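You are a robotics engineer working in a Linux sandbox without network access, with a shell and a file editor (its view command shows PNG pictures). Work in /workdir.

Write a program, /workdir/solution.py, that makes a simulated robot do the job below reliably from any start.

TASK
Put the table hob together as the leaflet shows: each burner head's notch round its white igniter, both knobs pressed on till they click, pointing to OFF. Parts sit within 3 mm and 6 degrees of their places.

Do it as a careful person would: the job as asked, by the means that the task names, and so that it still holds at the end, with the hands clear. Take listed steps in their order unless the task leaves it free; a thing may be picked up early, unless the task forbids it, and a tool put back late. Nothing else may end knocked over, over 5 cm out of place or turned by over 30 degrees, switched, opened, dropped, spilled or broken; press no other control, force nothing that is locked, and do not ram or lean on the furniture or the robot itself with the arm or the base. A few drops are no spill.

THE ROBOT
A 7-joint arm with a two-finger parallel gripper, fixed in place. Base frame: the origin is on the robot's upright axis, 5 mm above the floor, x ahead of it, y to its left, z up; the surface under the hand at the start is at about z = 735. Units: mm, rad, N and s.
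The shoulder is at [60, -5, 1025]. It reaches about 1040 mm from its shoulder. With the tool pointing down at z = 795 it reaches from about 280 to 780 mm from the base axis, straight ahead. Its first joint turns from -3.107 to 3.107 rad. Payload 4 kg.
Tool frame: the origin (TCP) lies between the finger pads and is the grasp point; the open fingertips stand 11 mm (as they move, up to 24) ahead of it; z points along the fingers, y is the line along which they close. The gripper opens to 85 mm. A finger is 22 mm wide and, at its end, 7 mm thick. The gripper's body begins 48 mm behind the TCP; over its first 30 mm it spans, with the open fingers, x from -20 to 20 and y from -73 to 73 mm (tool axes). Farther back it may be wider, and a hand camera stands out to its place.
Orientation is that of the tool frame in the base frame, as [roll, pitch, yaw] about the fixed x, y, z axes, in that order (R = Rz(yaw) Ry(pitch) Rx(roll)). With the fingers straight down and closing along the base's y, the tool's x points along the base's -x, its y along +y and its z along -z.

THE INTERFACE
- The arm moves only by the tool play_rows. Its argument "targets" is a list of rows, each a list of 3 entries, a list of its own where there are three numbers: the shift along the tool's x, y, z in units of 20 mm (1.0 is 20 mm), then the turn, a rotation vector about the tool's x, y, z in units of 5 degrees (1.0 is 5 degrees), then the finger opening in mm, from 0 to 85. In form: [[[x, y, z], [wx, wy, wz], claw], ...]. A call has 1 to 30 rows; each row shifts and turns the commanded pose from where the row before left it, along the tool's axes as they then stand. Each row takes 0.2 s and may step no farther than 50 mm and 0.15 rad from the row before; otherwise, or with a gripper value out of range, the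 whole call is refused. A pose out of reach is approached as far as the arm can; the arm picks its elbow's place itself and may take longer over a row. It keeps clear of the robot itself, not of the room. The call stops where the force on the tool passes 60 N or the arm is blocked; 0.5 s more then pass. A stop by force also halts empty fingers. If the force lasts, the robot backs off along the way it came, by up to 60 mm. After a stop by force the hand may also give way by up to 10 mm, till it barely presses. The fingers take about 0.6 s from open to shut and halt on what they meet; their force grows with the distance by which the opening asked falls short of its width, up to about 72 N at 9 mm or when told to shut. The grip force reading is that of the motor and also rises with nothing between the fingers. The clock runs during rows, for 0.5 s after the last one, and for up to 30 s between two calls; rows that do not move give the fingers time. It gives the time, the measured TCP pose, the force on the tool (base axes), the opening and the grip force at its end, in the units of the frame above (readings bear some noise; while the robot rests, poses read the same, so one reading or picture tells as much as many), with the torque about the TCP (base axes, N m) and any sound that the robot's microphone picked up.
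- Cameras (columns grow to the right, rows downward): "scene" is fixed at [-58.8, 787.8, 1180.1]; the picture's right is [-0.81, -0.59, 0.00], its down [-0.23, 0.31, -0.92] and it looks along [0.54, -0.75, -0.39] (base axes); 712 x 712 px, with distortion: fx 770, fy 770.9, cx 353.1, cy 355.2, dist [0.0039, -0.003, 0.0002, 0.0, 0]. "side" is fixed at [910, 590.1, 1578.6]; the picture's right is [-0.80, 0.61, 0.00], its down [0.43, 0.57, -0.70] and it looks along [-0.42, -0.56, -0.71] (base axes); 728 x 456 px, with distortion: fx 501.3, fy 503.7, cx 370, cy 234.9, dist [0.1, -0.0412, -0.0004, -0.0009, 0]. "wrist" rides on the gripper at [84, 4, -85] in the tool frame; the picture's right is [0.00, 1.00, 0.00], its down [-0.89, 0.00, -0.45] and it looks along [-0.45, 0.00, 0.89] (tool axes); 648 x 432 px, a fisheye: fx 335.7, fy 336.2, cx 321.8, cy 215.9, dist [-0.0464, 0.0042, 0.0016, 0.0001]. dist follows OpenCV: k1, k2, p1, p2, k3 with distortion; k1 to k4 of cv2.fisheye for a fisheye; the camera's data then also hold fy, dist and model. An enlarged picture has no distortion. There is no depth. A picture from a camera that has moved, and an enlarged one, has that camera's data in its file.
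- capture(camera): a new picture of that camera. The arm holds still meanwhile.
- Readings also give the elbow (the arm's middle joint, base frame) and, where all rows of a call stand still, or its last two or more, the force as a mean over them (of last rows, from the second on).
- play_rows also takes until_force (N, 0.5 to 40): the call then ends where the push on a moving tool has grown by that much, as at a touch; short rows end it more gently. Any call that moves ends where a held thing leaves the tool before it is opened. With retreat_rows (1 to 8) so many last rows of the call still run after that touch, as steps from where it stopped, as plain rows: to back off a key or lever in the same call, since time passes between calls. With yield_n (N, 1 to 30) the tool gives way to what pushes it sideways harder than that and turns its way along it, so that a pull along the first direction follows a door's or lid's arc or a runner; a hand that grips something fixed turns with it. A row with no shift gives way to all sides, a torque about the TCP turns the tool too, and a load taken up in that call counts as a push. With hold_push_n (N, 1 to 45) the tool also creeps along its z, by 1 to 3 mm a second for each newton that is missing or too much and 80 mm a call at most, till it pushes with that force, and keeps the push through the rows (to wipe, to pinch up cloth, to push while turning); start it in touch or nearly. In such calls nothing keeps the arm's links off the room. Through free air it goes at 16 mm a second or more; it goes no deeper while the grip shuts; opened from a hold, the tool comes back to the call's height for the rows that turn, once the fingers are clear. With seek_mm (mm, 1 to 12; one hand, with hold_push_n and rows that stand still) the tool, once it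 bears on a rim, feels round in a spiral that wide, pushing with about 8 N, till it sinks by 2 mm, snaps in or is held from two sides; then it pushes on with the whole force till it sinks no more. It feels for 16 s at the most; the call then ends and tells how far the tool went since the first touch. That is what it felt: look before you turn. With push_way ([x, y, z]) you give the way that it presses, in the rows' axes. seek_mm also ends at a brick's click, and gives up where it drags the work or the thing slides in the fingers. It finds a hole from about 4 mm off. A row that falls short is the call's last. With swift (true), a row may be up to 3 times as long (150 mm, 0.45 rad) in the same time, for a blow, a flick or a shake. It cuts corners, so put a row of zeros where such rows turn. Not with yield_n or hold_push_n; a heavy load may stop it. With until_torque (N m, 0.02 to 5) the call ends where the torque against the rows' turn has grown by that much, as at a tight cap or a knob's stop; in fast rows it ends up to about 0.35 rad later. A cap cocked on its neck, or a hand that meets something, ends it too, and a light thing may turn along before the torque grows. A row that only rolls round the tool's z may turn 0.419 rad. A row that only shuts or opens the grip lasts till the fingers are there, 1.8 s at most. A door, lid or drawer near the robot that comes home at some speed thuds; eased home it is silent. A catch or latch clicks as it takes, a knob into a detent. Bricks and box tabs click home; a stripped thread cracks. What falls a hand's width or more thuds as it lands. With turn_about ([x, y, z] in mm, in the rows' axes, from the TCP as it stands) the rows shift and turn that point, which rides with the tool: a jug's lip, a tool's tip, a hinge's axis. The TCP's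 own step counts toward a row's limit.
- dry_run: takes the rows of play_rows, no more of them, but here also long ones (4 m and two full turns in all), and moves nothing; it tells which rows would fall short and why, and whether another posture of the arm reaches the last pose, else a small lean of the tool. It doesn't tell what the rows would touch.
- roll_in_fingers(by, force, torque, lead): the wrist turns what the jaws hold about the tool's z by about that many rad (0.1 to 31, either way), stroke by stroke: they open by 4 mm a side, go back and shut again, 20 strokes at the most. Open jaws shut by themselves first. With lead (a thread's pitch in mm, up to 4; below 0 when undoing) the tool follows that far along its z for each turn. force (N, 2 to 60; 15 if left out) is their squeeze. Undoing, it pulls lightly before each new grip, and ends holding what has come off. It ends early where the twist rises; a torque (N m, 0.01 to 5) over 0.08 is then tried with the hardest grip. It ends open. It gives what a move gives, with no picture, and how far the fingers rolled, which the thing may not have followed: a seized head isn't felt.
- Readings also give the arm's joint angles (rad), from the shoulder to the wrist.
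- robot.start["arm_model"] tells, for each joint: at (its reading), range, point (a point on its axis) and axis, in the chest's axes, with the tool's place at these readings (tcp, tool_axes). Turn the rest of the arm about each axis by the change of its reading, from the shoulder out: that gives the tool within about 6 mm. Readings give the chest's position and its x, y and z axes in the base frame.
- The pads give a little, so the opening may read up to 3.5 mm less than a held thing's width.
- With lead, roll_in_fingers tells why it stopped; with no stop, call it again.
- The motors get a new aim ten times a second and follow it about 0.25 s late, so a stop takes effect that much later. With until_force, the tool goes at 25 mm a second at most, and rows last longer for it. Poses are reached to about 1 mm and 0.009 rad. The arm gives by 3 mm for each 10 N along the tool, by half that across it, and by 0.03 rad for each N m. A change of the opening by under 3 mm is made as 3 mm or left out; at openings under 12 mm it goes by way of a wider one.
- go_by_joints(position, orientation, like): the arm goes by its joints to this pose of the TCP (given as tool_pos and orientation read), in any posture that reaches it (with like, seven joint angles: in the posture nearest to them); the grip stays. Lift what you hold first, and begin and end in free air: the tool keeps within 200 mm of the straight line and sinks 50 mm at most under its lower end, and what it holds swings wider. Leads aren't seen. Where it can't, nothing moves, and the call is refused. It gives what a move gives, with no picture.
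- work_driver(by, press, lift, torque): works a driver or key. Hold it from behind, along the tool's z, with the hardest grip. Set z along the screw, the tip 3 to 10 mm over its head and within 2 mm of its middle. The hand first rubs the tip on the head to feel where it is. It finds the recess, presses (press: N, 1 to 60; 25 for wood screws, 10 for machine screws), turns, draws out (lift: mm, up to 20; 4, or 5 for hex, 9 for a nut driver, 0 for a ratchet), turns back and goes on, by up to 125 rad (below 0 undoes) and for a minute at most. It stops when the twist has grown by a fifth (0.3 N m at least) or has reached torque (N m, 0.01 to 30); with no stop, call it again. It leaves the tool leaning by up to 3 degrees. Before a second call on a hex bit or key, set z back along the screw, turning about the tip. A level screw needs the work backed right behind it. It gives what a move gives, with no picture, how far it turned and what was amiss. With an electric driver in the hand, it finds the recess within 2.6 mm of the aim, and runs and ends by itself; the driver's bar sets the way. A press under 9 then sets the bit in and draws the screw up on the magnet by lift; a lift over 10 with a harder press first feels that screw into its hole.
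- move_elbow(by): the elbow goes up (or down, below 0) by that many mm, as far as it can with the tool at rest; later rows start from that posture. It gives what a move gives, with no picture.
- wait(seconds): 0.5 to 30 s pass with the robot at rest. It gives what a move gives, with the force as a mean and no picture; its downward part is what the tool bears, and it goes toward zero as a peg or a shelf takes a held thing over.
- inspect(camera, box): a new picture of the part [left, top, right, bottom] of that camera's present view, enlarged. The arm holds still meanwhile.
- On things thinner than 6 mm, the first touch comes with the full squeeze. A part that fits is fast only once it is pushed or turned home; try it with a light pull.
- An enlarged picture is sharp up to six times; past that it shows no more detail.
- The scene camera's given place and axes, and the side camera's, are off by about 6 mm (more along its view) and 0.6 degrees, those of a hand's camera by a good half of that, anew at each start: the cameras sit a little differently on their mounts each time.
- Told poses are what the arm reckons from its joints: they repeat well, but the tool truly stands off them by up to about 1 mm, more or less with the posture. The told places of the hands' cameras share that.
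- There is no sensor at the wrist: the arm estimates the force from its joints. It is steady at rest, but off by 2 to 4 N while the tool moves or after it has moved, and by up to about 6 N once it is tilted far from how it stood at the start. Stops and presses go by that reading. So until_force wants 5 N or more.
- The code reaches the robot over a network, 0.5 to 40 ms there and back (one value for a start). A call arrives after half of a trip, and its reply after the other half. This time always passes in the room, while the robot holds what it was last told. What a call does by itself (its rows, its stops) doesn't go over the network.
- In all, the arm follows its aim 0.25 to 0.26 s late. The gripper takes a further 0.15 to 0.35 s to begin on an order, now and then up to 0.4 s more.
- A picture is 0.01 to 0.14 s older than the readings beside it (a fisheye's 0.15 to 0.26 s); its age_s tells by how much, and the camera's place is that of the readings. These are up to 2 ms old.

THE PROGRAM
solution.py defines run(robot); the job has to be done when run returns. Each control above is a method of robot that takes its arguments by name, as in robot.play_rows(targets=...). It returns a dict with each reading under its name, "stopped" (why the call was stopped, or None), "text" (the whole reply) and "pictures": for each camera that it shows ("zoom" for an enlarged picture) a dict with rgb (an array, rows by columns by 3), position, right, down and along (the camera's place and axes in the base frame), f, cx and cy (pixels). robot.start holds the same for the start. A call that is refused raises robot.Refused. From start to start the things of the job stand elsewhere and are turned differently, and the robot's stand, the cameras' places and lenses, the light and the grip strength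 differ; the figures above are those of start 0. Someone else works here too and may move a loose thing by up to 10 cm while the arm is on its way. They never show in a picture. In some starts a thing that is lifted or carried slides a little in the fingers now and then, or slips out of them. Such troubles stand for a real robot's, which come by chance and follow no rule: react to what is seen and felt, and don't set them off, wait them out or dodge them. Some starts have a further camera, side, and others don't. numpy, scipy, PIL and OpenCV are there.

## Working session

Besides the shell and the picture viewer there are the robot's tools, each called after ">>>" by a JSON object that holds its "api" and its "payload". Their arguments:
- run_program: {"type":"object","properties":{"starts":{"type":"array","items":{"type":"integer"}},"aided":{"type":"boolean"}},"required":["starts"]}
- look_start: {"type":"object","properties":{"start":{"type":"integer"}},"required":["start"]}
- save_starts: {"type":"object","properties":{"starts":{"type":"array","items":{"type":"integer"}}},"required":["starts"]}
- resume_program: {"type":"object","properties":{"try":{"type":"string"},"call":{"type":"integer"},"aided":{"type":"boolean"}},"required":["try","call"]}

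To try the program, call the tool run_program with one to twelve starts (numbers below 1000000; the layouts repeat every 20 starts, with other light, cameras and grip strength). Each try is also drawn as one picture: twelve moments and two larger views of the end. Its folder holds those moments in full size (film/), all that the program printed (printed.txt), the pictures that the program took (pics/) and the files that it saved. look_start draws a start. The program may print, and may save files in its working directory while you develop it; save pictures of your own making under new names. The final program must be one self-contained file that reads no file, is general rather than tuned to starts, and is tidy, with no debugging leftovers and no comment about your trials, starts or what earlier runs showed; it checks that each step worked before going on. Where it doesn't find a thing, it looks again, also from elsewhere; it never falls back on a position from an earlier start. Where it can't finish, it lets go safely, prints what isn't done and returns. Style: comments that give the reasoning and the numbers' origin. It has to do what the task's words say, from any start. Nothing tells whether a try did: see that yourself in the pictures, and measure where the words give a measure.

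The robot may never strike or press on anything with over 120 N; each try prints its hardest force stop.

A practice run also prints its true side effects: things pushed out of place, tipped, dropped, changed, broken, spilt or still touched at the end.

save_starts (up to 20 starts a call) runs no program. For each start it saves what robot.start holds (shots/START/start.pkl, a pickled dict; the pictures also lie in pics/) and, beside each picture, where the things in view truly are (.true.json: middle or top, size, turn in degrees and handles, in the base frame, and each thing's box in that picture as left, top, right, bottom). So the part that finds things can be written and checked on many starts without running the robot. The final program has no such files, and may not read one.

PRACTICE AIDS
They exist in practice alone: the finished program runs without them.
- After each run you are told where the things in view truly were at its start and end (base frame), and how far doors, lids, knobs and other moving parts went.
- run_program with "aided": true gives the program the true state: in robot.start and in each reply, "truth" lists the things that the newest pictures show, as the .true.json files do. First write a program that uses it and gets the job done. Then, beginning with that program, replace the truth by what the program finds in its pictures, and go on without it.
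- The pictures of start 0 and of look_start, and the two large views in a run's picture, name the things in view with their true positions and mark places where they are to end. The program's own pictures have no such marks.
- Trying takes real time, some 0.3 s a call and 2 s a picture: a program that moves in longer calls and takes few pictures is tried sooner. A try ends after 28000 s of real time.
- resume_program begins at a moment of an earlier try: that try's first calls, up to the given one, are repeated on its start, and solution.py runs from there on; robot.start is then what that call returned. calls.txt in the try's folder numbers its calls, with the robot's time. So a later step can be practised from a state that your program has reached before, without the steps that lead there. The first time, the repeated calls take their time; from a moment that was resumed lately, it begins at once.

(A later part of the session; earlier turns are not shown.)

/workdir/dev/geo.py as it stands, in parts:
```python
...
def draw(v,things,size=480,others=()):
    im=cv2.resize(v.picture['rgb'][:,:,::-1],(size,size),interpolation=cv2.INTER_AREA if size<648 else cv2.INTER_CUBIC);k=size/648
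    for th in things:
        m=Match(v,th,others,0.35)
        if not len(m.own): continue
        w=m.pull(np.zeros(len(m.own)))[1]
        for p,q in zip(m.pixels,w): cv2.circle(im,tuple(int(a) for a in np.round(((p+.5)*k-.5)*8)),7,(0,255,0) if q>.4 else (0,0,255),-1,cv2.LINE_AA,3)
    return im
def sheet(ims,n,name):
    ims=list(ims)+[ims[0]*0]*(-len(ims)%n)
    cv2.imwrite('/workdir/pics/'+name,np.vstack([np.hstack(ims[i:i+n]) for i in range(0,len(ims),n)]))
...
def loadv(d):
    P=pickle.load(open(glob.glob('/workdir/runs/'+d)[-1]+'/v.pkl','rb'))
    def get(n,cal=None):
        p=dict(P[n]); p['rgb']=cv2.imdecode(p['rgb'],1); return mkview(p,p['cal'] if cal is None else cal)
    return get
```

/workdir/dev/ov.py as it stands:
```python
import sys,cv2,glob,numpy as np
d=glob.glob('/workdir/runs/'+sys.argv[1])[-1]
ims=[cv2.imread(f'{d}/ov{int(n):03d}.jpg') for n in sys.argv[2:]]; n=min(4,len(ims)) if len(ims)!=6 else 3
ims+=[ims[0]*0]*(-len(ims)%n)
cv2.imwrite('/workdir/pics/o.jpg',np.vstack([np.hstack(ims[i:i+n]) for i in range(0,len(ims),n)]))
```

>>> {"api": "run_program", "payload": {"starts": [4,6,7,8,9,10,11,12,13,14,15,16], "aided": true}}

```text
start 4: the program ran to its end; ended at 1002 s after 625 calls; force stops 0; side effects: none; picture: runs/011_start4/film.png
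truly, at the start (base frame, mm): table hob middle [496.0, 302.0, 784.0], turned -47.0 degrees; drip dish middle [117.0, 499.0, 757.0], turned 30.0 degrees; large burner head middle [378.0, 612.0, 763.0], turned -147.0 degrees; large burner cap middle [301.0, 511.0, 756.0], turned 137.0 degrees; pan support middle [197.0, 693.0, 779.0], turned 45.0 degrees; drip dish middle [741.0, -38.0, 757.0], turned 148.0 degrees; small burner head middle [755.0, 133.0, 763.0], turned -93.0 degrees; small burner cap middle [557.0, 9.0, 756.0], turned -71.0 degrees; pan support middle [905.0, 84.0, 778.0], turned 44.0 degrees; hob knob middle [191.0, 417.0, 763.0], turned -10.0 degrees; hob knob middle [565.0, 66.0, 763.0], turned 157.0 degrees; parts board middle [238.0, 548.0, 746.0], turned -38.0 degrees; table hob leaflet middle [699.0, 543.0, 873.0], turned -43.0 degrees
truly, at the end (base frame, mm): table hob middle [496.0, 302.0, 784.0], turned -47.0 degrees; drip dish middle [447.0, 380.0, 809.0], turned -16.0 degrees; large burner head middle [448.0, 380.0, 823.0], turned -47.0 degrees; large burner cap middle [448.0, 379.0, 836.0], turned 90.0 degrees; pan support middle [448.0, 379.0, 831.0], turned -47.0 degrees; drip dish middle [571.0, 248.0, 809.0], turned 147.0 degrees; small burner head middle [571.0, 248.0, 823.0], turned -47.0 degrees; small burner cap middle [571.0, 249.0, 836.0], turned -118.0 degrees; pan support middle [571.0, 248.0, 831.0], turned 134.0 degrees; hob knob middle [398.0, 266.0, 818.0], turned -47.0 degrees; hob knob middle [455.0, 206.0, 818.0], turned -46.0 degrees
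left drip dish: the part is no longer where it was
large burner head: the arm was stopped (stopped in row 2: the held thing left the tool; the commanded pose is now the measured one)
The hob is put together.

start 6: the program ran to its end; ended at 800 s after 527 calls; force stops 0; side effects: none; picture: runs/011_start6/film.png
truly, at the start (base frame, mm): table hob middle [522.0, -24.0, 785.0], turned -105.0 degrees; drip dish middle [489.0, 349.0, 762.0], turned 70.0 degrees; large burner head middle [688.0, 220.0, 767.0], turned 158.0 degrees; large burner cap middle [554.0, 236.0, 760.0], turned 4.0 degrees; pan support middle [628.0, 367.0, 782.0], turned -143.0 degrees; drip dish middle [386.0, -395.0, 762.0], turned -52.0 degrees; small burner head middle [600.0, -332.0, 767.0], turned 147.0 degrees; small burner cap middle [532.0, -295.0, 760.0], turned -164.0 degrees; pan support middle [646.0, -490.0, 779.0], turned 75.0 degrees; hob knob middle [412.0, 255.0, 767.0], turned -139.0 degrees; hob knob middle [397.0, -291.0, 767.0], turned 159.0 degrees; parts board middle [503.0, -372.0, 751.0], turned -97.0 degrees
truly, at the end (base frame, mm): table hob middle [522.0, -24.0, 785.0], turned -105.0 degrees; drip dish middle [560.0, 51.0, 809.0], turned 55.0 degrees; large burner head middle [560.0, 50.0, 821.0], turned -105.0 degrees; large burner cap middle [560.0, 50.0, 833.0], turned 34.0 degrees; pan support middle [561.0, 51.0, 828.0], turned 165.0 degrees; drip dish middle [517.0, -108.0, 809.0], turned -22.0 degrees; small burner head middle [517.0, -109.0, 821.0], turned -105.0 degrees; small burner cap middle [517.0, -109.0, 833.0], turned -179.0 degrees; pan support middle [517.0, -109.0, 828.0], turned 165.0 degrees; hob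 knob middle [429.0, -38.0, 816.0], turned -105.0 degrees; hob knob middle [448.0, 35.0, 816.0], turned -105.0 degrees
The hob is put together.

start 7: the program ran to its end; ended at 993 s after 610 calls; force stops 0; side effects: none; picture: runs/011_start7/film.png
truly, at the start (base frame, mm): table hob middle [442.0, 319.0, 789.0], turned -40.0 degrees; drip dish middle [32.0, 544.0, 764.0], turned 97.0 degrees; large burner head middle [322.0, 608.0, 770.0], turned -103.0 degrees; large burner cap middle [288.0, 509.0, 763.0], turned -131.0 degrees; pan support middle [213.0, 655.0, 785.0], turned 164.0 degrees; drip dish middle [697.0, -55.0, 765.0], turned -179.0 degrees; small burner head middle [697.0, 257.0, 770.0], turned 19.0 degrees; small burner cap middle [529.0, 29.0, 763.0], turned 109.0 degrees; pan support middle [850.0, 123.0, 783.0], turned 112.0 degrees; hob knob middle [170.0, 434.0, 770.0], turned -62.0 degrees; hob knob middle [785.0, 37.0, 770.0], turned 84.0 degrees; parts board middle [206.0, 567.0, 754.0], turned -42.0 degrees
truly, at the end (base frame, mm): table hob middle [442.0, 319.0, 789.0], turned -40.0 degrees; drip dish middle [388.0, 387.0, 813.0], turned 101.0 degrees; large burner head middle [389.0, 386.0, 826.0], turned -40.0 degrees; large burner cap middle [324.0, 458.0, 778.0], turned -131.0 degrees; pan support middle [213.0, 655.0, 785.0], turned 164.0 degrees; drip dish middle [518.0, 279.0, 813.0], turned -174.0 degrees; small burner head middle [518.0, 279.0, 826.0], turned -40.0 degrees; small burner cap middle [529.0, 29.0, 763.0], turned 109.0 degrees; pan support middle [850.0, 123.0, 783.0], turned 112.0 degrees; hob knob middle [170.0, 434.0, 770.0], turned -62.0 degrees; hob knob middle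 [785.0, 37.0, 770.0], turned 84.0 degrees
large burner cap: the part is no longer where it was
large burner cap: the arm was stopped (stopped in row 6: the held thing left the tool; the commanded pose is now the measured one)
large burner cap: the part was not found
large burner cap: the arm fell short of a pose
large burner cap: the arm fell short of a pose
Stopped, as the large burner cap could not be fitted. Not fitted: large burner cap, small burner cap, left pan support, right pan support, left knob, right knob.

start 8: the program ran to its end; ended at 825 s after 546 calls; force stops 0; side effects: none; picture: runs/011_start8/film.png
truly, at the start (base frame, mm): table hob middle [505.0, 105.0, 769.0], turned -57.0 degrees; drip dish middle [184.0, 508.0, 745.0], turned -149.0 degrees; large burner head middle [509.0, 460.0, 743.0], turned -160.0 degrees; large burner cap middle [299.0, 362.0, 744.0], turned 33.0 degrees; pan support middle [356.0, 599.0, 764.0], turned -167.0 degrees; drip dish middle [706.0, -286.0, 745.0], turned -87.0 degrees; small burner head middle [766.0, -34.0, 751.0], turned 92.0 degrees; small burner cap middle [592.0, -199.0, 744.0], turned -39.0 degrees; pan support middle [871.0, -124.0, 764.0], turned -122.0 degrees; hob knob middle [240.0, 306.0, 750.0], turned 10.0 degrees; hob knob middle [573.0, -132.0, 750.0], turned -118.0 degrees; parts board middle [723.0, -147.0, 734.0], turned -54.0 degrees
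truly, at the end (base frame, mm): table hob middle [505.0, 105.0, 769.0], turned -57.0 degrees; drip dish middle [474.0, 186.0, 793.0], turned 153.0 degrees; large burner head middle [474.0, 185.0, 806.0], turned -57.0 degrees; large burner cap middle [474.0, 184.0, 818.0], turned 67.0 degrees; pan support middle [474.0, 186.0, 813.0], turned 123.0 degrees; drip dish middle [567.0, 43.0, 793.0], turned -99.0 degrees; small burner head middle [567.0, 44.0, 806.0], turned -57.0 degrees; small burner cap middle [567.0, 44.0, 818.0], turned 84.0 degrees; pan support middle [567.0, 44.0, 813.0], turned -57.0 degrees; hob knob middle [410.0, 88.0, 801.0], turned -57.0 degrees; hob knob middle [452.0, 24.0, 801.0], turned -57.0 degrees
The hob is put together.

start 9: the program ran to its end; ended at 1035 s after 644 calls; force stops 0; side effects: none; picture: runs/011_start9/film.png
truly, at the start (base frame, mm): table hob middle [544.0, 108.0, 773.0], turned -62.0 degrees; drip dish middle [220.0, 370.0, 747.0], turned 178.0 degrees; large burner head middle [472.0, 390.0, 753.0], turned 68.0 degrees; large burner cap middle [363.0, 318.0, 745.0], turned -86.0 degrees; pan support middle [385.0, 545.0, 766.0], turned -170.0 degrees; drip dish middle [654.0, -339.0, 747.0], turned -18.0 degrees; small burner head middle [758.0, -83.0, 753.0], turned 34.0 degrees; small burner cap middle [577.0, -216.0, 745.0], turned 47.0 degrees; pan support middle [821.0, -205.0, 769.0], turned -179.0 degrees; hob knob middle [255.0, 218.0, 752.0], turned 2.0 degrees; hob knob middle [610.0, -137.0, 752.0], turned 174.0 degrees; parts board middle [333.0, 385.0, 735.0], turned -59.0 degrees
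truly, at the end (base frame, mm): table hob middle [544.0, 108.0, 773.0], turned -62.0 degrees; drip dish middle [519.0, 196.0, 799.0], turned 118.0 degrees; large burner head middle [518.0, 197.0, 813.0], turned -62.0 degrees; large burner cap middle [518.0, 198.0, 826.0], turned -102.0 degrees; pan support middle [519.0, 196.0, 821.0], turned -152.0 degrees; drip dish middle [604.0, 36.0, 799.0], turned 11.0 degrees; small burner head middle [604.0, 36.0, 813.0], turned -62.0 degrees; small burner cap middle [604.0, 37.0, 826.0], turned 78.0 degrees; pan support middle [603.0, 36.0, 821.0], turned -61.0 degrees; hob knob middle [439.0, 99.0, 807.0], turned -62.0 degrees; hob knob middle [478.0, 26.0, 807.0], turned -62.0 degrees
small burner head: the part would not go home
The hob is put together.

start 10: the program ran to its end; ended at 771 s after 518 calls; force stops 0; side effects: none; picture: runs/011_start10/film.png
truly, at the start (base frame, mm): table hob middle [538.0, 225.0, 778.0], turned -63.0 degrees; drip dish middle [234.0, 580.0, 754.0], turned 96.0 degrees; large burner head middle [466.0, 463.0, 759.0], turned 18.0 degrees; large burner cap middle [366.0, 446.0, 752.0], turned 22.0 degrees; pan support middle [462.0, 679.0, 771.0], turned 47.0 degrees; drip dish middle [588.0, -220.0, 754.0], turned 130.0 degrees; small burner head middle [753.0, 78.0, 759.0], turned -141.0 degrees; small burner cap middle [522.0, -73.0, 752.0], turned 155.0 degrees; pan support middle [788.0, -64.0, 774.0], turned 100.0 degrees; hob knob middle [287.0, 435.0, 759.0], turned -36.0 degrees; hob knob middle [585.0, -16.0, 759.0], turned 20.0 degrees
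truly, at the end (base frame, mm): table hob middle [538.0, 225.0, 778.0], turned -63.0 degrees; drip dish middle [513.0, 309.0, 802.0], turned 78.0 degrees; large burner head middle [514.0, 309.0, 815.0], turned -62.0 degrees; large burner cap middle [515.0, 309.0, 827.0], turned -41.0 degrees; pan support middle [513.0, 309.0, 822.0], turned 27.0 degrees; drip dish middle [593.0, 157.0, 802.0], turned 158.0 degrees; small burner head middle [593.0, 158.0, 815.0], turned -62.0 degrees; small burner cap middle [593.0, 157.0, 827.0], turned -178.0 degrees; pan support middle [594.0, 158.0, 822.0], turned 118.0 degrees; hob knob middle [440.0, 218.0, 810.0], turned -63.0 degrees; hob knob middle [476.0, 149.0, 810.0], turned -63.0 degrees
The hob is put together.

start 11: the program ran to its end; ended at 851 s after 571 calls; force stops 0; side effects: none; picture: runs/011_start11/film.png
truly, at the start (base frame, mm): table hob middle [441.0, 79.0, 769.0], turned -64.0 degrees; drip dish middle [267.0, 426.0, 746.0], turned 157.0 degrees; large burner head middle [538.0, 394.0, 751.0], turned 152.0 degrees; large burner cap middle [421.0, 311.0, 744.0], turned -55.0 degrees; pan support middle [440.0, 534.0, 765.0], turned -7.0 degrees; drip dish middle [522.0, -348.0, 746.0], turned 49.0 degrees; small burner head middle [686.0, -112.0, 751.0], turned -104.0 degrees; small burner cap middle [581.0, -110.0, 744.0], turned 91.0 degrees; pan support middle [752.0, -250.0, 763.0], turned -25.0 degrees; hob knob middle [306.0, 290.0, 751.0], turned -41.0 degrees; hob knob middle [434.0, -212.0, 751.0], turned 97.0 degrees; parts board middle [385.0, 404.0, 735.0], turned -63.0 degrees
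truly, at the end (base frame, mm): table hob middle [441.0, 79.0, 769.0], turned -64.0 degrees; drip dish middle [421.0, 160.0, 792.0], turned 138.0 degrees; large burner head middle [420.0, 160.0, 804.0], turned -63.0 degrees; large burner cap middle [421.0, 160.0, 816.0], turned -119.0 degrees; pan support middle [421.0, 161.0, 811.0], turned 26.0 degrees; drip dish middle [492.0, 13.0, 792.0], turned 75.0 degrees; small burner head middle [492.0, 13.0, 804.0], turned -64.0 degrees; small burner cap middle [492.0, 13.0, 816.0], turned 72.0 degrees; pan support middle [493.0, 13.0, 811.0], turned 26.0 degrees; hob knob middle [348.0, 75.0, 799.0], turned -64.0 degrees; hob knob middle [380.0, 8.0, 799.0], turned -64.0 degrees
The hob is put together.

start 12: the program ran to its end; ended at 840 s after 545 calls; force stops 0; side effects: none; picture: runs/011_start12/film.png
truly, at the start (base frame, mm): table hob middle [371.0, 295.0, 775.0], turned -27.0 degrees; drip dish middle [-15.0, 484.0, 753.0], turned -174.0 degrees; large burner head middle [243.0, 623.0, 758.0], turned 139.0 degrees; large burner cap middle [139.0, 483.0, 751.0], turned 80.0 degrees; pan support middle [80.0, 625.0, 772.0], turned 118.0 degrees; drip dish middle [653.0, -3.0, 753.0], turned 124.0 degrees; small burner head middle [650.0, 281.0, 758.0], turned 178.0 degrees; small burner cap middle [528.0, 134.0, 751.0], turned -96.0 degrees; pan support middle [753.0, 156.0, 772.0], turned -104.0 degrees; hob knob middle [71.0, 387.0, 758.0], turned -119.0 degrees; hob knob middle [549.0, 31.0, 758.0], turned -105.0 degrees; parts board middle [83.0, 546.0, 742.0], turned -28.0 degrees; table hob leaflet middle [575.0, 558.0, 868.0], turned -36.0 degrees
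truly, at the end (base frame, mm): table hob middle [371.0, 295.0, 775.0], turned -27.0 degrees; drip dish middle [306.0, 348.0, 799.0], turned 158.0 degrees; large burner head middle [306.0, 347.0, 811.0], turned -27.0 degrees; large burner cap middle [306.0, 348.0, 823.0], turned 8.0 degrees; pan support middle [306.0, 349.0, 818.0], turned 153.0 degrees; drip dish middle [452.0, 274.0, 799.0], turned 143.0 degrees; small burner head middle [451.0, 274.0, 811.0], turned -26.0 degrees; small burner cap middle [452.0, 275.0, 823.0], turned 12.0 degrees; pan support middle [452.0, 276.0, 818.0], turned -116.0 degrees; hob knob middle [299.0, 235.0, 806.0], turned -27.0 degrees; hob knob middle [365.0, 202.0, 806.0], turned -27.0 degrees
right drip dish: the part is no longer where it was
Stopped, as the hob was lost from sight. Not fitted: left pan support.

start 13: the program ran to its end; ended at 806 s after 530 calls; force stops 0; side effects: none; picture: runs/011_start13/film.png
truly, at the start (base frame, mm): table hob middle [437.0, 136.0, 777.0], turned -57.0 degrees; drip dish middle [208.0, 454.0, 751.0], turned -104.0 degrees; large burner head middle [455.0, 429.0, 757.0], turned 70.0 degrees; large burner cap middle [344.0, 377.0, 749.0], turned 55.0 degrees; pan support middle [357.0, 596.0, 770.0], turned 5.0 degrees; drip dish middle [534.0, -276.0, 751.0], turned -39.0 degrees; small burner head middle [709.0, 24.0, 749.0], turned 128.0 degrees; small burner cap middle [533.0, -109.0, 749.0], turned -100.0 degrees; pan support middle [691.0, -188.0, 772.0], turned -154.0 degrees; hob knob middle [208.0, 307.0, 753.0], turned -32.0 degrees; hob knob middle [431.0, -142.0, 748.0], turned 163.0 degrees; parts board middle [631.0, -170.0, 740.0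], turned -65.0 degrees; table hob leaflet middle [765.0, 239.0, 863.0], turned -57.0 degrees
truly, at the end (base frame, mm): table hob middle [437.0, 136.0, 777.0], turned -57.0 degrees; drip dish middle [403.0, 220.0, 802.0], turned -162.0 degrees; large burner head middle [403.0, 220.0, 816.0], turned -57.0 degrees; large burner cap middle [403.0, 220.0, 828.0], turned -3.0 degrees; pan support middle [403.0, 220.0, 823.0], turned -57.0 degrees; drip dish middle [500.0, 71.0, 802.0], turned -6.0 degrees; small burner head middle [499.0, 71.0, 816.0], turned -57.0 degrees; small burner cap middle [500.0, 71.0, 828.0], turned -68.0 degrees; pan support middle [500.0, 72.0, 823.0], turned -147.0 degrees; hob knob middle [336.0, 119.0, 810.0], turned -57.0 degrees; hob knob middle [380.0, 51.0, 810.0], turned -57.0 degrees
The hob is put together.

start 14: the program ran to its end; ended at 999 s after 645 calls; force stops 0; side effects: none; picture: runs/011_start14/film.png
truly, at the start (base frame, mm): table hob middle [477.0, 187.0, 778.0], turned -56.0 degrees; drip dish middle [188.0, 399.0, 752.0], turned 79.0 degrees; large burner head middle [407.0, 421.0, 758.0], turned -109.0 degrees; large burner cap middle [310.0, 377.0, 751.0], turned -138.0 degrees; pan support middle [368.0, 636.0, 771.0], turned 82.0 degrees; drip dish middle [616.0, -277.0, 752.0], turned 100.0 degrees; small burner head middle [702.0, 44.0, 758.0], turned 166.0 degrees; small burner cap middle [561.0, -127.0, 751.0], turned -137.0 degrees; pan support middle [801.0, -102.0, 774.0], turned -151.0 degrees; hob knob middle [243.0, 563.0, 758.0], turned 114.0 degrees; hob knob middle [481.0, -147.0, 758.0], turned 25.0 degrees; parts board middle [279.0, 458.0, 741.0],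 turned -57.0 degrees
truly, at the end (base frame, mm): table hob middle [477.0, 187.0, 778.0], turned -56.0 degrees; drip dish middle [443.0, 270.0, 803.0], turned 22.0 degrees; large burner head middle [443.0, 271.0, 817.0], turned -56.0 degrees; large burner cap middle [444.0, 271.0, 829.0], turned 166.0 degrees; pan support middle [443.0, 271.0, 824.0], turned 34.0 degrees; drip dish middle [543.0, 123.0, 803.0], turned 133.0 degrees; small burner head middle [542.0, 123.0, 817.0], turned -56.0 degrees; small burner cap middle [543.0, 123.0, 829.0], turned -7.0 degrees; pan support middle [542.0, 123.0, 824.0], turned -146.0 degrees; hob knob middle [422.0, 101.0, 811.0], turned -57.0 degrees; hob knob middle [377.0, 168.0, 811.0], turned -56.0 degrees
left drip dish: the part is no longer where it was
small burner cap: the arm was stopped (stopped in row 3: the held thing left the tool; the commanded pose is now the measured one)
small burner cap: the arm was stopped (stopped in row 2: the held thing left the tool; the commanded pose is now the measured one)
The hob is put together.

start 15: the program ran to its end; ended at 830 s after 539 calls; force stops 0; side effects: none; picture: runs/011_start15/film.png
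truly, at the start (base frame, mm): table hob middle [459.0, 264.0, 778.0], turned -48.0 degrees; drip dish middle [80.0, 466.0, 754.0], turned -144.0 degrees; large burner head middle [371.0, 522.0, 760.0], turned 168.0 degrees; large burner cap middle [277.0, 447.0, 753.0], turned 58.0 degrees; pan support middle [219.0, 664.0, 774.0], turned 82.0 degrees; drip dish middle [661.0, -135.0, 754.0], turned 140.0 degrees; small burner head middle [696.0, 158.0, 760.0], turned -19.0 degrees; small burner cap middle [665.0, 59.0, 753.0], turned 22.0 degrees; pan support middle [862.0, 45.0, 772.0], turned -129.0 degrees; hob knob middle [242.0, 385.0, 759.0], turned -48.0 degrees; hob knob middle [518.0, -43.0, 759.0], turned -149.0 degrees; parts board middle [675.0, 6.0, 743.0], turned -53.0 degrees
truly, at the end (base frame, mm): table hob middle [459.0, 264.0, 778.0], turned -48.0 degrees; drip dish middle [415.0, 337.0, 802.0], turned 163.0 degrees; large burner head middle [415.0, 337.0, 815.0], turned -48.0 degrees; large burner cap middle [415.0, 337.0, 827.0], turned 55.0 degrees; pan support middle [416.0, 338.0, 822.0], turned -47.0 degrees; drip dish middle [528.0, 214.0, 802.0], turned -178.0 degrees; small burner head middle [527.0, 213.0, 815.0], turned -47.0 degrees; small burner cap middle [527.0, 213.0, 827.0], turned 65.0 degrees; pan support middle [529.0, 214.0, 822.0], turned -47.0 degrees; hob knob middle [367.0, 232.0, 810.0], turned -48.0 degrees; hob knob middle [419.0, 176.0, 810.0], turned -48.0 degrees
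The hob is put together.

start 16: the program ran to its end; ended at 804 s after 538 calls; force stops 0; side effects: none; picture: runs/011_start16/film.png
truly, at the start (base frame, mm): table hob middle [456.0, -58.0, 786.0], turned -91.0 degrees; drip dish middle [417.0, 375.0, 759.0], turned 78.0 degrees; large burner head middle [613.0, 249.0, 765.0], turned -50.0 degrees; large burner cap middle [461.0, 224.0, 757.0], turned 85.0 degrees; pan support middle [598.0, 400.0, 778.0], turned 4.0 degrees; drip dish middle [337.0, -459.0, 759.0], turned -57.0 degrees; small burner head middle [598.0, -283.0, 765.0], turned 97.0 degrees; small burner cap middle [457.0, -305.0, 757.0], turned -35.0 degrees; pan support middle [567.0, -432.0, 781.0], turned 14.0 degrees; hob knob middle [323.0, 238.0, 764.0], turned -77.0 degrees; hob knob middle [402.0, -302.0, 764.0], turned 11.0 degrees; parts board middle [460.0, 285.0, 746.0], turned -92.0 degrees
truly, at the end (base frame, mm): table hob middle [456.0, -58.0, 786.0], turned -91.0 degrees; drip dish middle [477.0, 37.0, 812.0], turned 32.0 degrees; large burner head middle [477.0, 36.0, 827.0], turned -91.0 degrees; large burner cap middle [478.0, 36.0, 841.0], turned 40.0 degrees; pan support middle [476.0, 36.0, 835.0], turned -1.0 degrees; drip dish middle [474.0, -153.0, 812.0], turned -12.0 degrees; small burner head middle [475.0, -153.0, 827.0], turned -91.0 degrees; small burner cap middle [476.0, -152.0, 841.0], turned -36.0 degrees; pan support middle [475.0, -154.0, 835.0], turned 89.0 degrees; hob knob middle [357.0, -14.0, 821.0], turned -90.0 degrees; hob knob middle [356.0, -100.0, 821.0], turned -91.0 degrees
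The hob is put together.
```

```bash
cd /workdir/dev; python3 rep.py 011
```

```text
## 011_start4 ['end 1483 n 14 seat max 1.4 low [1.6, 11.7] crowd 5.2 tw 2 loca 0.8@39 pick 0.59@26 hunt 0.64@29 in_h 0.72@77 foll 0.57@78 mark 0.63@100
    21 !! left drip dish: the part is no longer where it was
    23   HUNT v23 call 62 [177.8 482.7 865.6]
    24   see[hunt] ov3 v23 a=0.84 drip dish [174.4 504.5 757.7] y-0 t0.6 | err [ 0.4 -0.5  0.7] y33.0 t0
    27   TRUE [([174.0, 505.0, 757.0], 0), ([741.0, -38.0, 757.0], 0)]
    93 !! large burner head: the arm was stopped (stopped in row 2: the held thing left the tool; the commanded pose is now the meas
    95   HUNT v47 call 194 [377.4 611.3 930.8]
    96   see[hunt] ov28 v47 a=0.76 large burner head [379.1 613.4 762.4] y-147 t2.1 | err [ 1.1  0.4 -0.6] y-147.0 t0
    99   TRUE [([378.0, 613.0, 763.0], 0)]
## 011_start6 ['end 1305 n 14 seat max 1.5 low [1.6, 1.6] crowd 5.9 tw 0 meas 0.4@0 loca 0.79@28 pick 0.67@65 in_h 0.74@60 foll 0.56@69 mark 0.64@71
## 011_start7 ['end 1275 n 4 seat max 0.9 low [] crowd 5.7 tw 12 loca 0.8@42 pick 0.74@43 in_h 0.78@30 foll 0.6@32 mark 0.76@25 hunt 0.29@52
    127 !! large burner cap: the part is no longer where it was
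    129   HUNT v59 call 241 [285.  510.8 860.8]
    130   see[hunt] ov40 v59 a=0.72 large burner cap [228.2 547.2 760.9] y0 t0.4 | err [ 0.2  0.2 -2.1] y-132.0 t0
    133   TRUE [([228.0, 547.0, 763.0], 0)]
    148 !! large burner cap: the arm was stopped (stopped in row 6: the held thing left the tool; the commanded pose is now the measu
    150   HUNT v65 call 273 [310.  466.3 950.6]
    151   see[hunt] ov46 v65 a=0.31 large burner cap [387.1 389.2 832.2] y0 t3.5 | err [ 63.1 -68.8  54.2] y-131.0 t90
    153   TRUE [([324.0, 458.0, 778.0], 90)]
    210 !! large burner cap: the part was not found
    212   HUNT v111 call 530 [ 11.3 220.1 985. ]
    215   see[hunt] ov52 v111 a=0.29 large burner cap [-58.2 171.5 758.9] y-0 t19.1 | err [-382.2 -286.5  -19.1] y-131.0 t90
    217   TRUE [([324.0, 458.0, 778.0], 90)]
    225 !! large burner cap: the arm fell short of a pose
    235 !! large burner cap: the arm fell short of a pose
    236 !! Stopped, as the large burner cap could not be fitted. Not fitted: large burner cap, small burner cap, left pan support, ri
## 011_start8 ['end 1252 n 14 seat max 1.5 low [10.5] crowd 6.1 tw 2 loca 0.75@37 pick 0.54@3 in_h 0.75@32 foll 0.56@67 mark 0.59@61
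## 011_start9 ['end 1550 n 14 seat max 2.5 low [14.8, 14.9, 14.5, 2.1, 2.7, 2.2] crowd 5.1 tw 8 loca 0.48@10 pick 0.5@59 in_h 0.62@4 foll 0.46@88 mark 0.56@101 hunt 0.52@38
    145 !! small burner head: the part would not go home
    149   HUNT v63 call 290 [756.2 -80.3 827.5]
    150   see[hunt] ov38 v63 a=0.52 small burner head [757.8 -82.2 754.1] y20 t1.4 | err [-0.2 -0.2  1.1] y20.0 t0
    153   TRUE [([758.0, -82.0, 753.0], 0)]
## 011_start10 ['end 1208 n 14 seat max 2.4 low [1.6, 11.0] crowd 5.6 tw 2 loca 0.71@37 pick 0.54@48 in_h 0.61@68 foll 0.45@42 mark 0.48@91
## 011_start11 ['end 1278 n 14 seat max 1.7 low [10.5, 1.6] crowd 6.7 tw 4 loca 0.66@63 pick 0.65@64 in_h 0.59@30 foll 0.44@59 mark 0.43@92
## 011_start12 ['end 1288 n 10 seat max 2.1 low [10.5] crowd 7.8 tw 1 loca 0.79@41 pick 0.58@59 in_h 0.65@64 foll 0.52@46 mark 0.48@65 hunt 0.75@12
    45 !! right drip dish: the part is no longer where it was
    47   HUNT v32 call 107 [638.4  49.8 859. ]
    48   see[hunt] ov12 v32 a=0.75 drip dish [633.   56.7 752.6] y-0 t0.7 | err [ 0.   0.7 -0.4] y124.0 t0
    51   TRUE [([306.0, 348.0, 799.0], 0), ([633.0, 56.0, 753.0], 0)]
    295   seated False left pan support 
    296 !! Stopped, as the hob was lost from sight. Not fitted: left pan support.
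## 011_start13 ['end 1247 n 14 seat max 1.3 low [2.4, 1.7] crowd 5.3 tw 1 loca 0.3@0 pick 0.58@66 in_h 0.65@71 foll 0.55@88 mark 0.62@64
## 011_start14 ['end 1459 n 14 seat max 1.4 low [2.3, 11.8] crowd 5.3 tw 4 loca 0.25@72 pick 0.57@81 hunt 0.67@55 in_h 0.66@84 foll 0.55@103 mark 0.52@109
    21 !! left drip dish: the part is no longer where it was
    23   HUNT v23 call 59 [248.9 399.1 858.7]
    24   see[hunt] ov3 v23 a=0.85 drip dish [248.4 460.9 752.2] y0 t0.4 | err [-0.6 -0.1  0.2] y79.0 t0
    27   TRUE [([249.0, 461.0, 752.0], 0), ([616.0, -277.0, 752.0], 0)]
    184 !! small burner cap: the arm was stopped (stopped in row 3: the held thing left the tool; the commanded pose is now the measu
    186   HUNT v74 call 327 [ 561.  -127.9  936.2]
    189   see[hunt] ov55 v74 a=0.67 small burner cap [ 580.1 -108.7  749.4] y0 t7.0 | err [-0.9  0.3 -1.6] y-118.0 t0
    192   TRUE [([581.0, -109.0, 751.0], 0)]
    206 !! small burner cap: the arm was stopped (stopped in row 2: the held thing left the tool; the commanded pose is now the measu
    208   HUNT v80 call 360 [614.6 -45.1 939.4]
    209   see[hunt] ov61 v80 a=0.76 small burner cap [629.9 -74.5 749.9] y-0 t3.2 | err [-0.1  0.5 -1.1] y-131.0 t0
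    212   TRUE [([630.0, -75.0, 751.0], 0)]
## 011_start15 ['end 1264 n 14 seat max 2.2 low [11.1, 1.8] crowd 5.7 tw 2 loca 0.67@64 pick 0.66@65 in_h 0.6@31 foll 0.5@60 mark 0.61@62
## 011_start16 ['end 1215 n 14 seat max 1.5 low [2.8, 2.3] crowd 4.8 tw 8 loca 0.61@45 pick 0.51@72 in_h 0.52@48 foll 0.52@66 mark 0.51@88
```

```bash
cd /workdir/dev; sed -n 105,146p ../runs/011_start9/log.txt | grep -v TEXT | sed "s/'push_way': \[[^]]*\]//" | cut -c1-150; sed -n 290,297p ../runs/011_start12/log.txt | cut -c1-150; sed -n 136,149p ../runs/011_start7/log.txt | cut -c1-150
```

```text
    #229 play_rows {'until_force': 10} z=767.5 F=[0.7, -0.6, -0.5] w=60.5 g=0.0  
    #231 play_rows {'until_force': 10} z=767.5 F=[0.3, -0.2, 0.5] w=60.5 g=0.1  
    #233 play_rows {'until_force': 10} z=767.2 F=[0.8, -0.1, 0.7] w=60.5 g=0.0  
    #235 play_rows {} z=767.1 F=[0.8, -0.1, 0.7] w=45.7 g=78.7  
  see[in_hand] ov32 v56 a=0.64 small burner head [757.7 -83.1 779. ] y34 t0.2 | err [-0.3 -0.1  1. ] y34.0 t0
  slid(part frame) [-0.   0.   0.1  0.1  0.4 -0.1]
    #242 play_rows {} z=887.2 F=[1.1, 0.6, -0.4] w=43.9 g=69.8  
  see[in_hand] ov33 v57 a=0.63 small burner head [603.9  35.8 873.9] y-62 t0.6 | err [-0.1 -1.2  0.9] y-78.0 t1
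  slid(part frame) [-0.1 -0.2 -0.3  0.4 -0.2 -0. ]
  see[follow_hob] ov34 v59 a=0.62 table hob [560.3 115.7 803.9] y-62 t0.1 | err [16.3  7.7 30.9] y-62.0 t0
  hob moved True [ 0.  -0.7 -0.   0.   0.  -0. ]
  goal shift [-0.  -0.1]
    #247 play_rows {'until_force': 15} z=851.7 F=[1.0, -0.8, 0.7] w=43.9 g=69.3  
  see[in_hand] ov35 v60 a=0.64 small burner head [602.7  35.4 838.5] y-62 t0.3 | err [ 0.7 -0.6  1.5] y-78.0 t0
  slid(part frame) [0.1 0.3 0.2 0.1 0.1 0. ]
    #254 play_rows {'until_force': 9} z=842.0 F=[0.8, -0.2, 1.6] w=43.9 g=69.1 stopped in row 6: the force on the tool changed by as much as was asked
  lowered [ -1.4   0.2 -14.8   0.1   0.2  -0.2]
    #256 play_rows {'hold_push_n': 10, , 'seek_mm': 3} z=841.0 F=[1.5, 0.2, 0.1] w=43.9 g=68.9 stopped in row 15: it sank and bears again, or is held 
    #257 play_rows {'hold_push_n': 3, } z=840.6 F=[2.9, -0.2, 3.0] w=43.9 g=68.8  
    #258 play_rows {'until_force': 15} z=849.5 F=[-0.9, -0.4, -1.7] w=43.9 g=69.2  
  see[in_hand] ov36 v61 a=0.66 small burner head [602.8  35.6 836.4] y-62 t1.8 | err [-0.2 -0.4  0.4] y-77.0 t2
  slid(part frame) [-0.3  0.4  0.   1.8 -0.5 -0. ]
    #263 play_rows {'until_force': 9} z=841.9 F=[-1.4, -0.7, 1.0] w=43.9 g=68.8 stopped in row 6: the force on the tool changed by as much as was aske
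  lowered [ -1.2   0.2 -14.9   0.1  -0.1  -0. ]
    #265 play_rows {'hold_push_n': 10, , 'seek_mm': 3} z=839.3 F=[-0.4, -4.1, 7.0] w=43.9 g=69.3  {'the tool went since the first touch': [-1.8, 1.0, 
    #266 play_rows {'hold_push_n': 3, } z=839.4 F=[2.4, -4.1, 1.9] w=43.9 g=69.0  
    #267 play_rows {'until_force': 15} z=850.2 F=[0.1, 0.7, -2.0] w=43.9 g=68.4  
    #268 play_rows {'until_force': 15} z=851.4 F=[0.1, 1.2, -1.1] w=43.9 g=69.0  
  see[in_hand] ov37 v62 a=0.63 small burner head [603.4  35.8 838.6] y-62 t2.3 | err [ 0.4 -0.2  0.6] y-76.0 t2
  slid(part frame) [ 0.2  0.7  0.1  2.4 -0.7  0. ]
    off [ 0.   0.1 -0.4 -0.1  0.1 -0. ] 
    #279 play_rows {'until_force': 9} z=841.4 F=[0.2, 0.1, 0.7] w=43.9 g=68.8 stopped in row 6: the force on the tool changed by as much as was asked;
  lowered [ -2.3   0.2 -14.5   0.1   0.1  -0.2]
    #281 play_rows {'hold_push_n': 10, , 'seek_mm': 3} z=839.3 F=[3.2, -1.1, 8.5] w=43.9 g=69.2  {'the tool went since the first touch': [-2.2, 0.9, -
    #282 play_rows {'hold_push_n': 3, } z=840.2 F=[3.9, -1.0, 3.2] w=43.9 g=68.7  
!! small burner head: the part would not go home
    #532 play_rows {} z=831.7 F=[0.8, 0.8, 3.1] w=25.6 g=0.0  
  see[mark_fitted] ov91 v114 a=0.78 hob knob [365.  202.  805.9] y-27 t0.1 | err [ 0.   0.  -0.1] y-27.0 t0
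  see[mark_fitted] ov92 v114 a=0.79 hob knob [365.1 202.1 806.1] y-27 t0.4 | err [0.1 0.1 0.1] y-27.0 t0
  seated True right knob [ 0.2  0.1  0.3 -0.  -0.  -0.1]
  see[mark_fitted] ov93 v115 a=0.49 pan support [306.  349.5 817.8] y-26 t0.1 | err [-0.   0.5 -0.2] y153.0 t0
  see[mark_fitted] ov94 v115 a=0.48 pan support [305.8 349.6 817.3] y-26 t0.0 | err [-0.2  0.6 -0.7] y153.0 t0
  seated False left pan support 
!! Stopped, as the hob was lost from sight. Not fitted: left pan support.
  add hob knob [170.1 433.8 769. ] y-62 t0.7 | err [ 0.1 -0.2 -1. ] y-62.0 t0
  see[locate] ov42 v62 a=0.80 large burner cap [228.5 547.2 762.2] y0 t7.2 | err [ 0.5  0.2 -0.8] y-132.0 t0
  add large burner cap [228.5 547.2 762.2] y0 t7.2 | err [ 0.5  0.2 -0.8] y-132.0 t0
  plan w56 pitch 0 roll 0.2 -1.0 strain 0.0 0.1 crowd 0.0 0.4
    #253 play_rows {} z=927.4 F=[0.2, 0.2, 0.8] w=69.6 g=0.1  
  see[pick] ov43 v62 a=0.74 large burner cap [228.4 547.  761.8] y0 t0.7 | err [ 0.4  0.  -1.2] y-132.0 t0
  see[pick] ov44 v63 a=0.89 large burner cap [228.4 547.  761.8] y0 t0.7 | err [ 0.4  0.  -1.2] y-132.0 t0
    #262 play_rows {'until_force': 10} z=778.6 F=[-0.5, 0.3, 2.0] w=70.0 g=0.0  
    #264 play_rows {} z=779.4 F=[-0.7, 0.4, 2.0] w=54.8 g=68.8  
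  see[in_hand] ov45 v64 a=0.95 large burner cap [228.7 546.9 786.5] y-0 t0.2 | err [-0.3 -0.1 -1.5] y-132.0 t0
  slid(part frame) [ 0.4  0.4 -0.1  0.  -0.3 -0. ]
    #271 play_rows {} z=890.4 F=[0.4, 0.3, 0.4] w=46.8 g=0.1 stopped in row 6: the held thing left the tool; the commanded pose is now the measured on
      TEXT []
!! large burner cap: the arm was stopped (stopped in row 6: the held thing left the tool; the commanded pose is now the measured one)
```

```bash
cd /workdir/dev; sed -n 94,104p ../runs/011_start9/log.txt | grep see| cut -c1-150; sed -n 150,175p ../runs/011_start9/log.txt | grep see| cut -c1-150; grep 'seated.*left pan' ../runs/011_start12/log.txt; python3 ov.py 011_start9 30 31 32 33 41 43 44 45
```

```text
  see[mark_fitted] ov27 v52 a=0.76 large burner head [517.5 196.2 814. ] y-62 t0.1 | err [ 0.5 -0.8  1. ] y-62.0 t0
  see[mark_fitted] ov28 v52 a=0.77 large burner head [517.5 196.2 814.1] y-62 t0.2 | err [ 0.5 -0.8  1.1] y-62.0 t0
  see[locate] ov29 v54 a=0.82 small burner head [757.4 -83.2 753.2] y34 t0.7 | err [-0.6 -0.2  0.2] y34.0 t0
  see[pick] ov30 v54 a=0.81 small burner head [757.4 -83.2 753.9] y34 t0.2 | err [-0.6 -0.2  0.9] y34.0 t0
  see[pick] ov31 v55 a=0.64 small burner head [757.4 -83.2 753.9] y34 t0.2 | err [-0.6 -0.2  0.9] y34.0 t0
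  see[hunt] ov38 v63 a=0.52 small burner head [757.8 -82.2 754.1] y20 t1.4 | err [-0.2 -0.2  1.1] y20.0 t0
  see[hunt] ov39 v64 a=0.65 small burner head [757.8 -82.2 754.1] y20 t1.4 | err [-0.2 -0.2  1.1] y20.0 t0
  see[locate] ov40 v66 a=0.82 small burner head [757.3 -82.1 753. ] y20 t0.8 | err [-0.7 -0.1 -0. ] y20.0 t0
  see[pick] ov41 v66 a=0.80 small burner head [757.2 -82.  753.7] y20 t0.3 | err [-0.8 -0.   0.7] y20.0 t0
  see[pick] ov42 v67 a=0.65 small burner head [757.2 -82.  753.7] y20 t0.3 | err [-0.8 -0.   0.7] y20.0 t0
  see[in_hand] ov43 v68 a=0.66 small burner head [758.4 -81.6 778.4] y20 t0.3 | err [-0.6 -0.6  0.4] y20.0 t0
  see[in_hand] ov44 v69 a=0.75 small burner head [603.4  34.7 873.3] y-62 t0.6 | err [ 0.4 -1.3  1.3] y-62.0 t1
  see[follow_hob] ov45 v71 a=0.63 table hob [560.3 115.6 803.9] y-62 t0.1 | err [16.3  7.6 30.9] y-62.0 t0
  see[in_hand] ov46 v72 a=0.75 small burner head [603.3  35.5 837.9] y-62 t0.2 | err [ 0.3 -0.5  0.9] y-62.0 t0
  seated True left pan support [-0.   0.8  0.  -0.   0.   0.3]
  seated False left pan support 
```

View /workdir/pics/o.jpg

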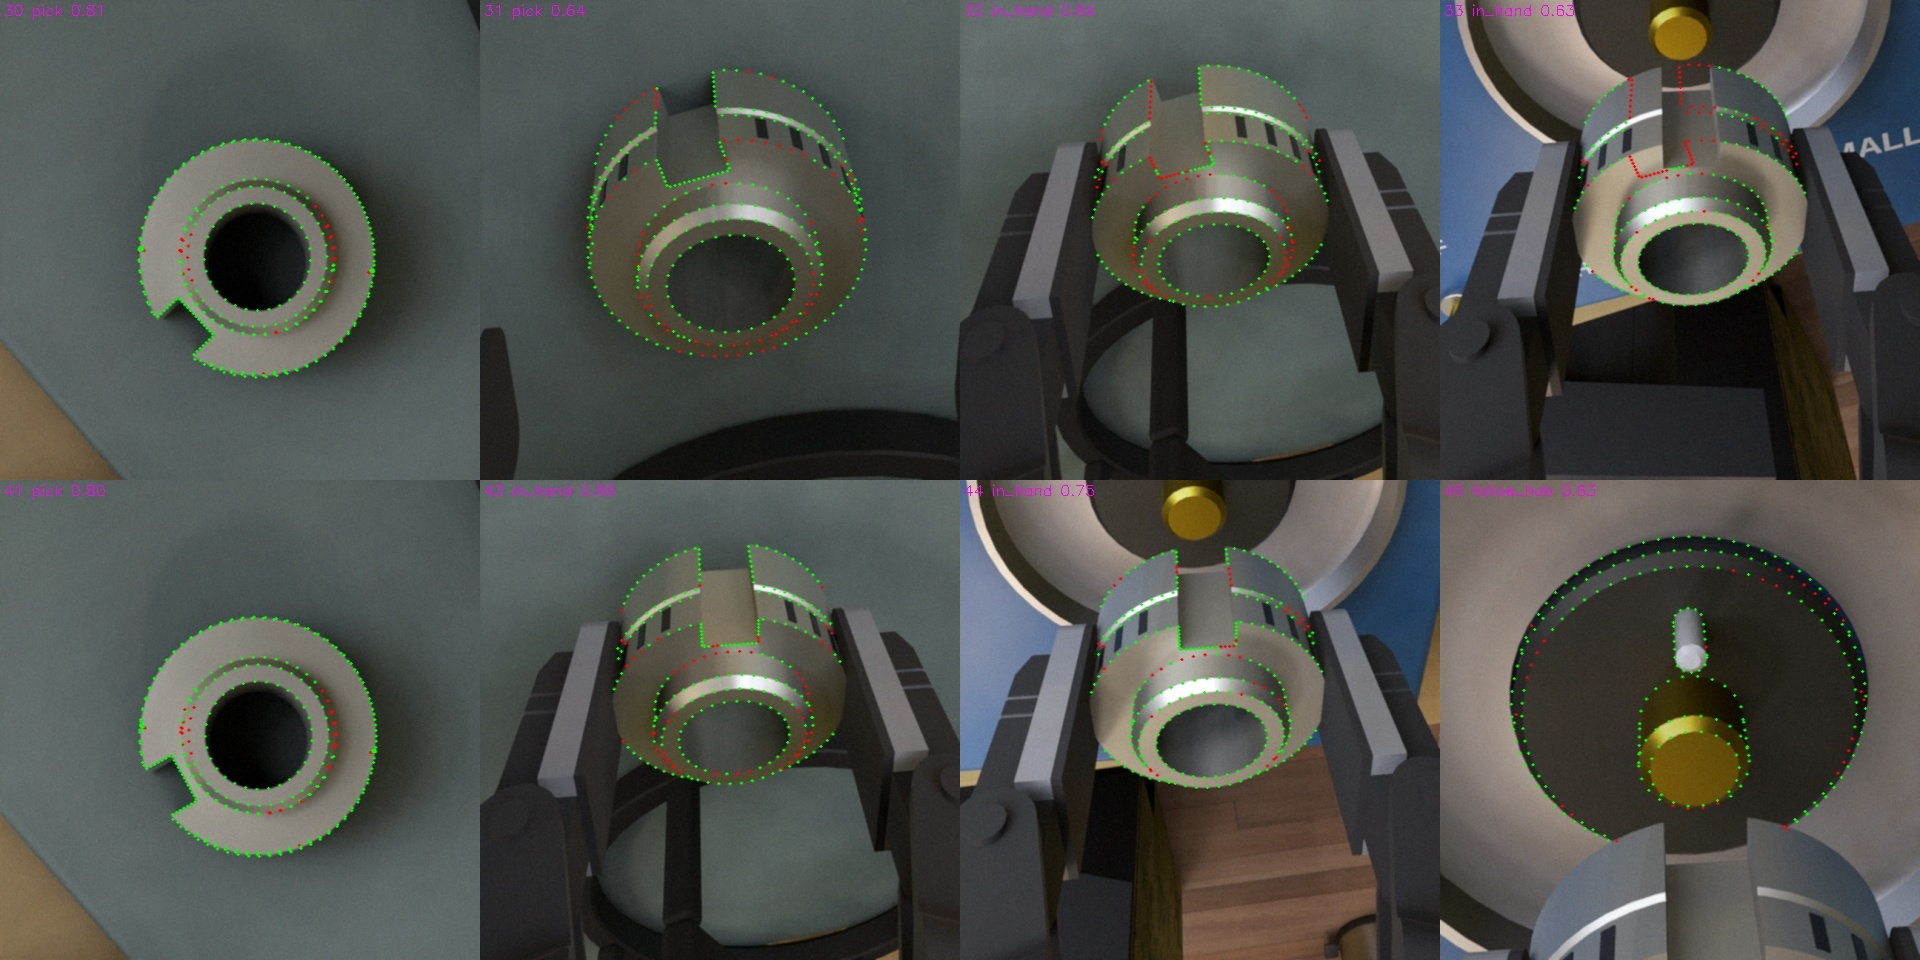

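```bash
cd /workdir/dev; python3 - <<'EOF'
from geo import *
g=loadv('011_start7')
sheet([draw(g(n),[],648) for n in (65,66)],2,'o.jpg')
print([t for t in g(65).picture['truth'] if 'large burner cap' in t['name']])
EOF
```

```text
[{'name': 'large burner cap', 'centre': [324.0, 458.0, 778.0], 'size': [56.0, 56.0, 11.0], 'yaw': -131.0, 'tilt': 90, 'foot_top_z': [740.0, 815.0]}]
```

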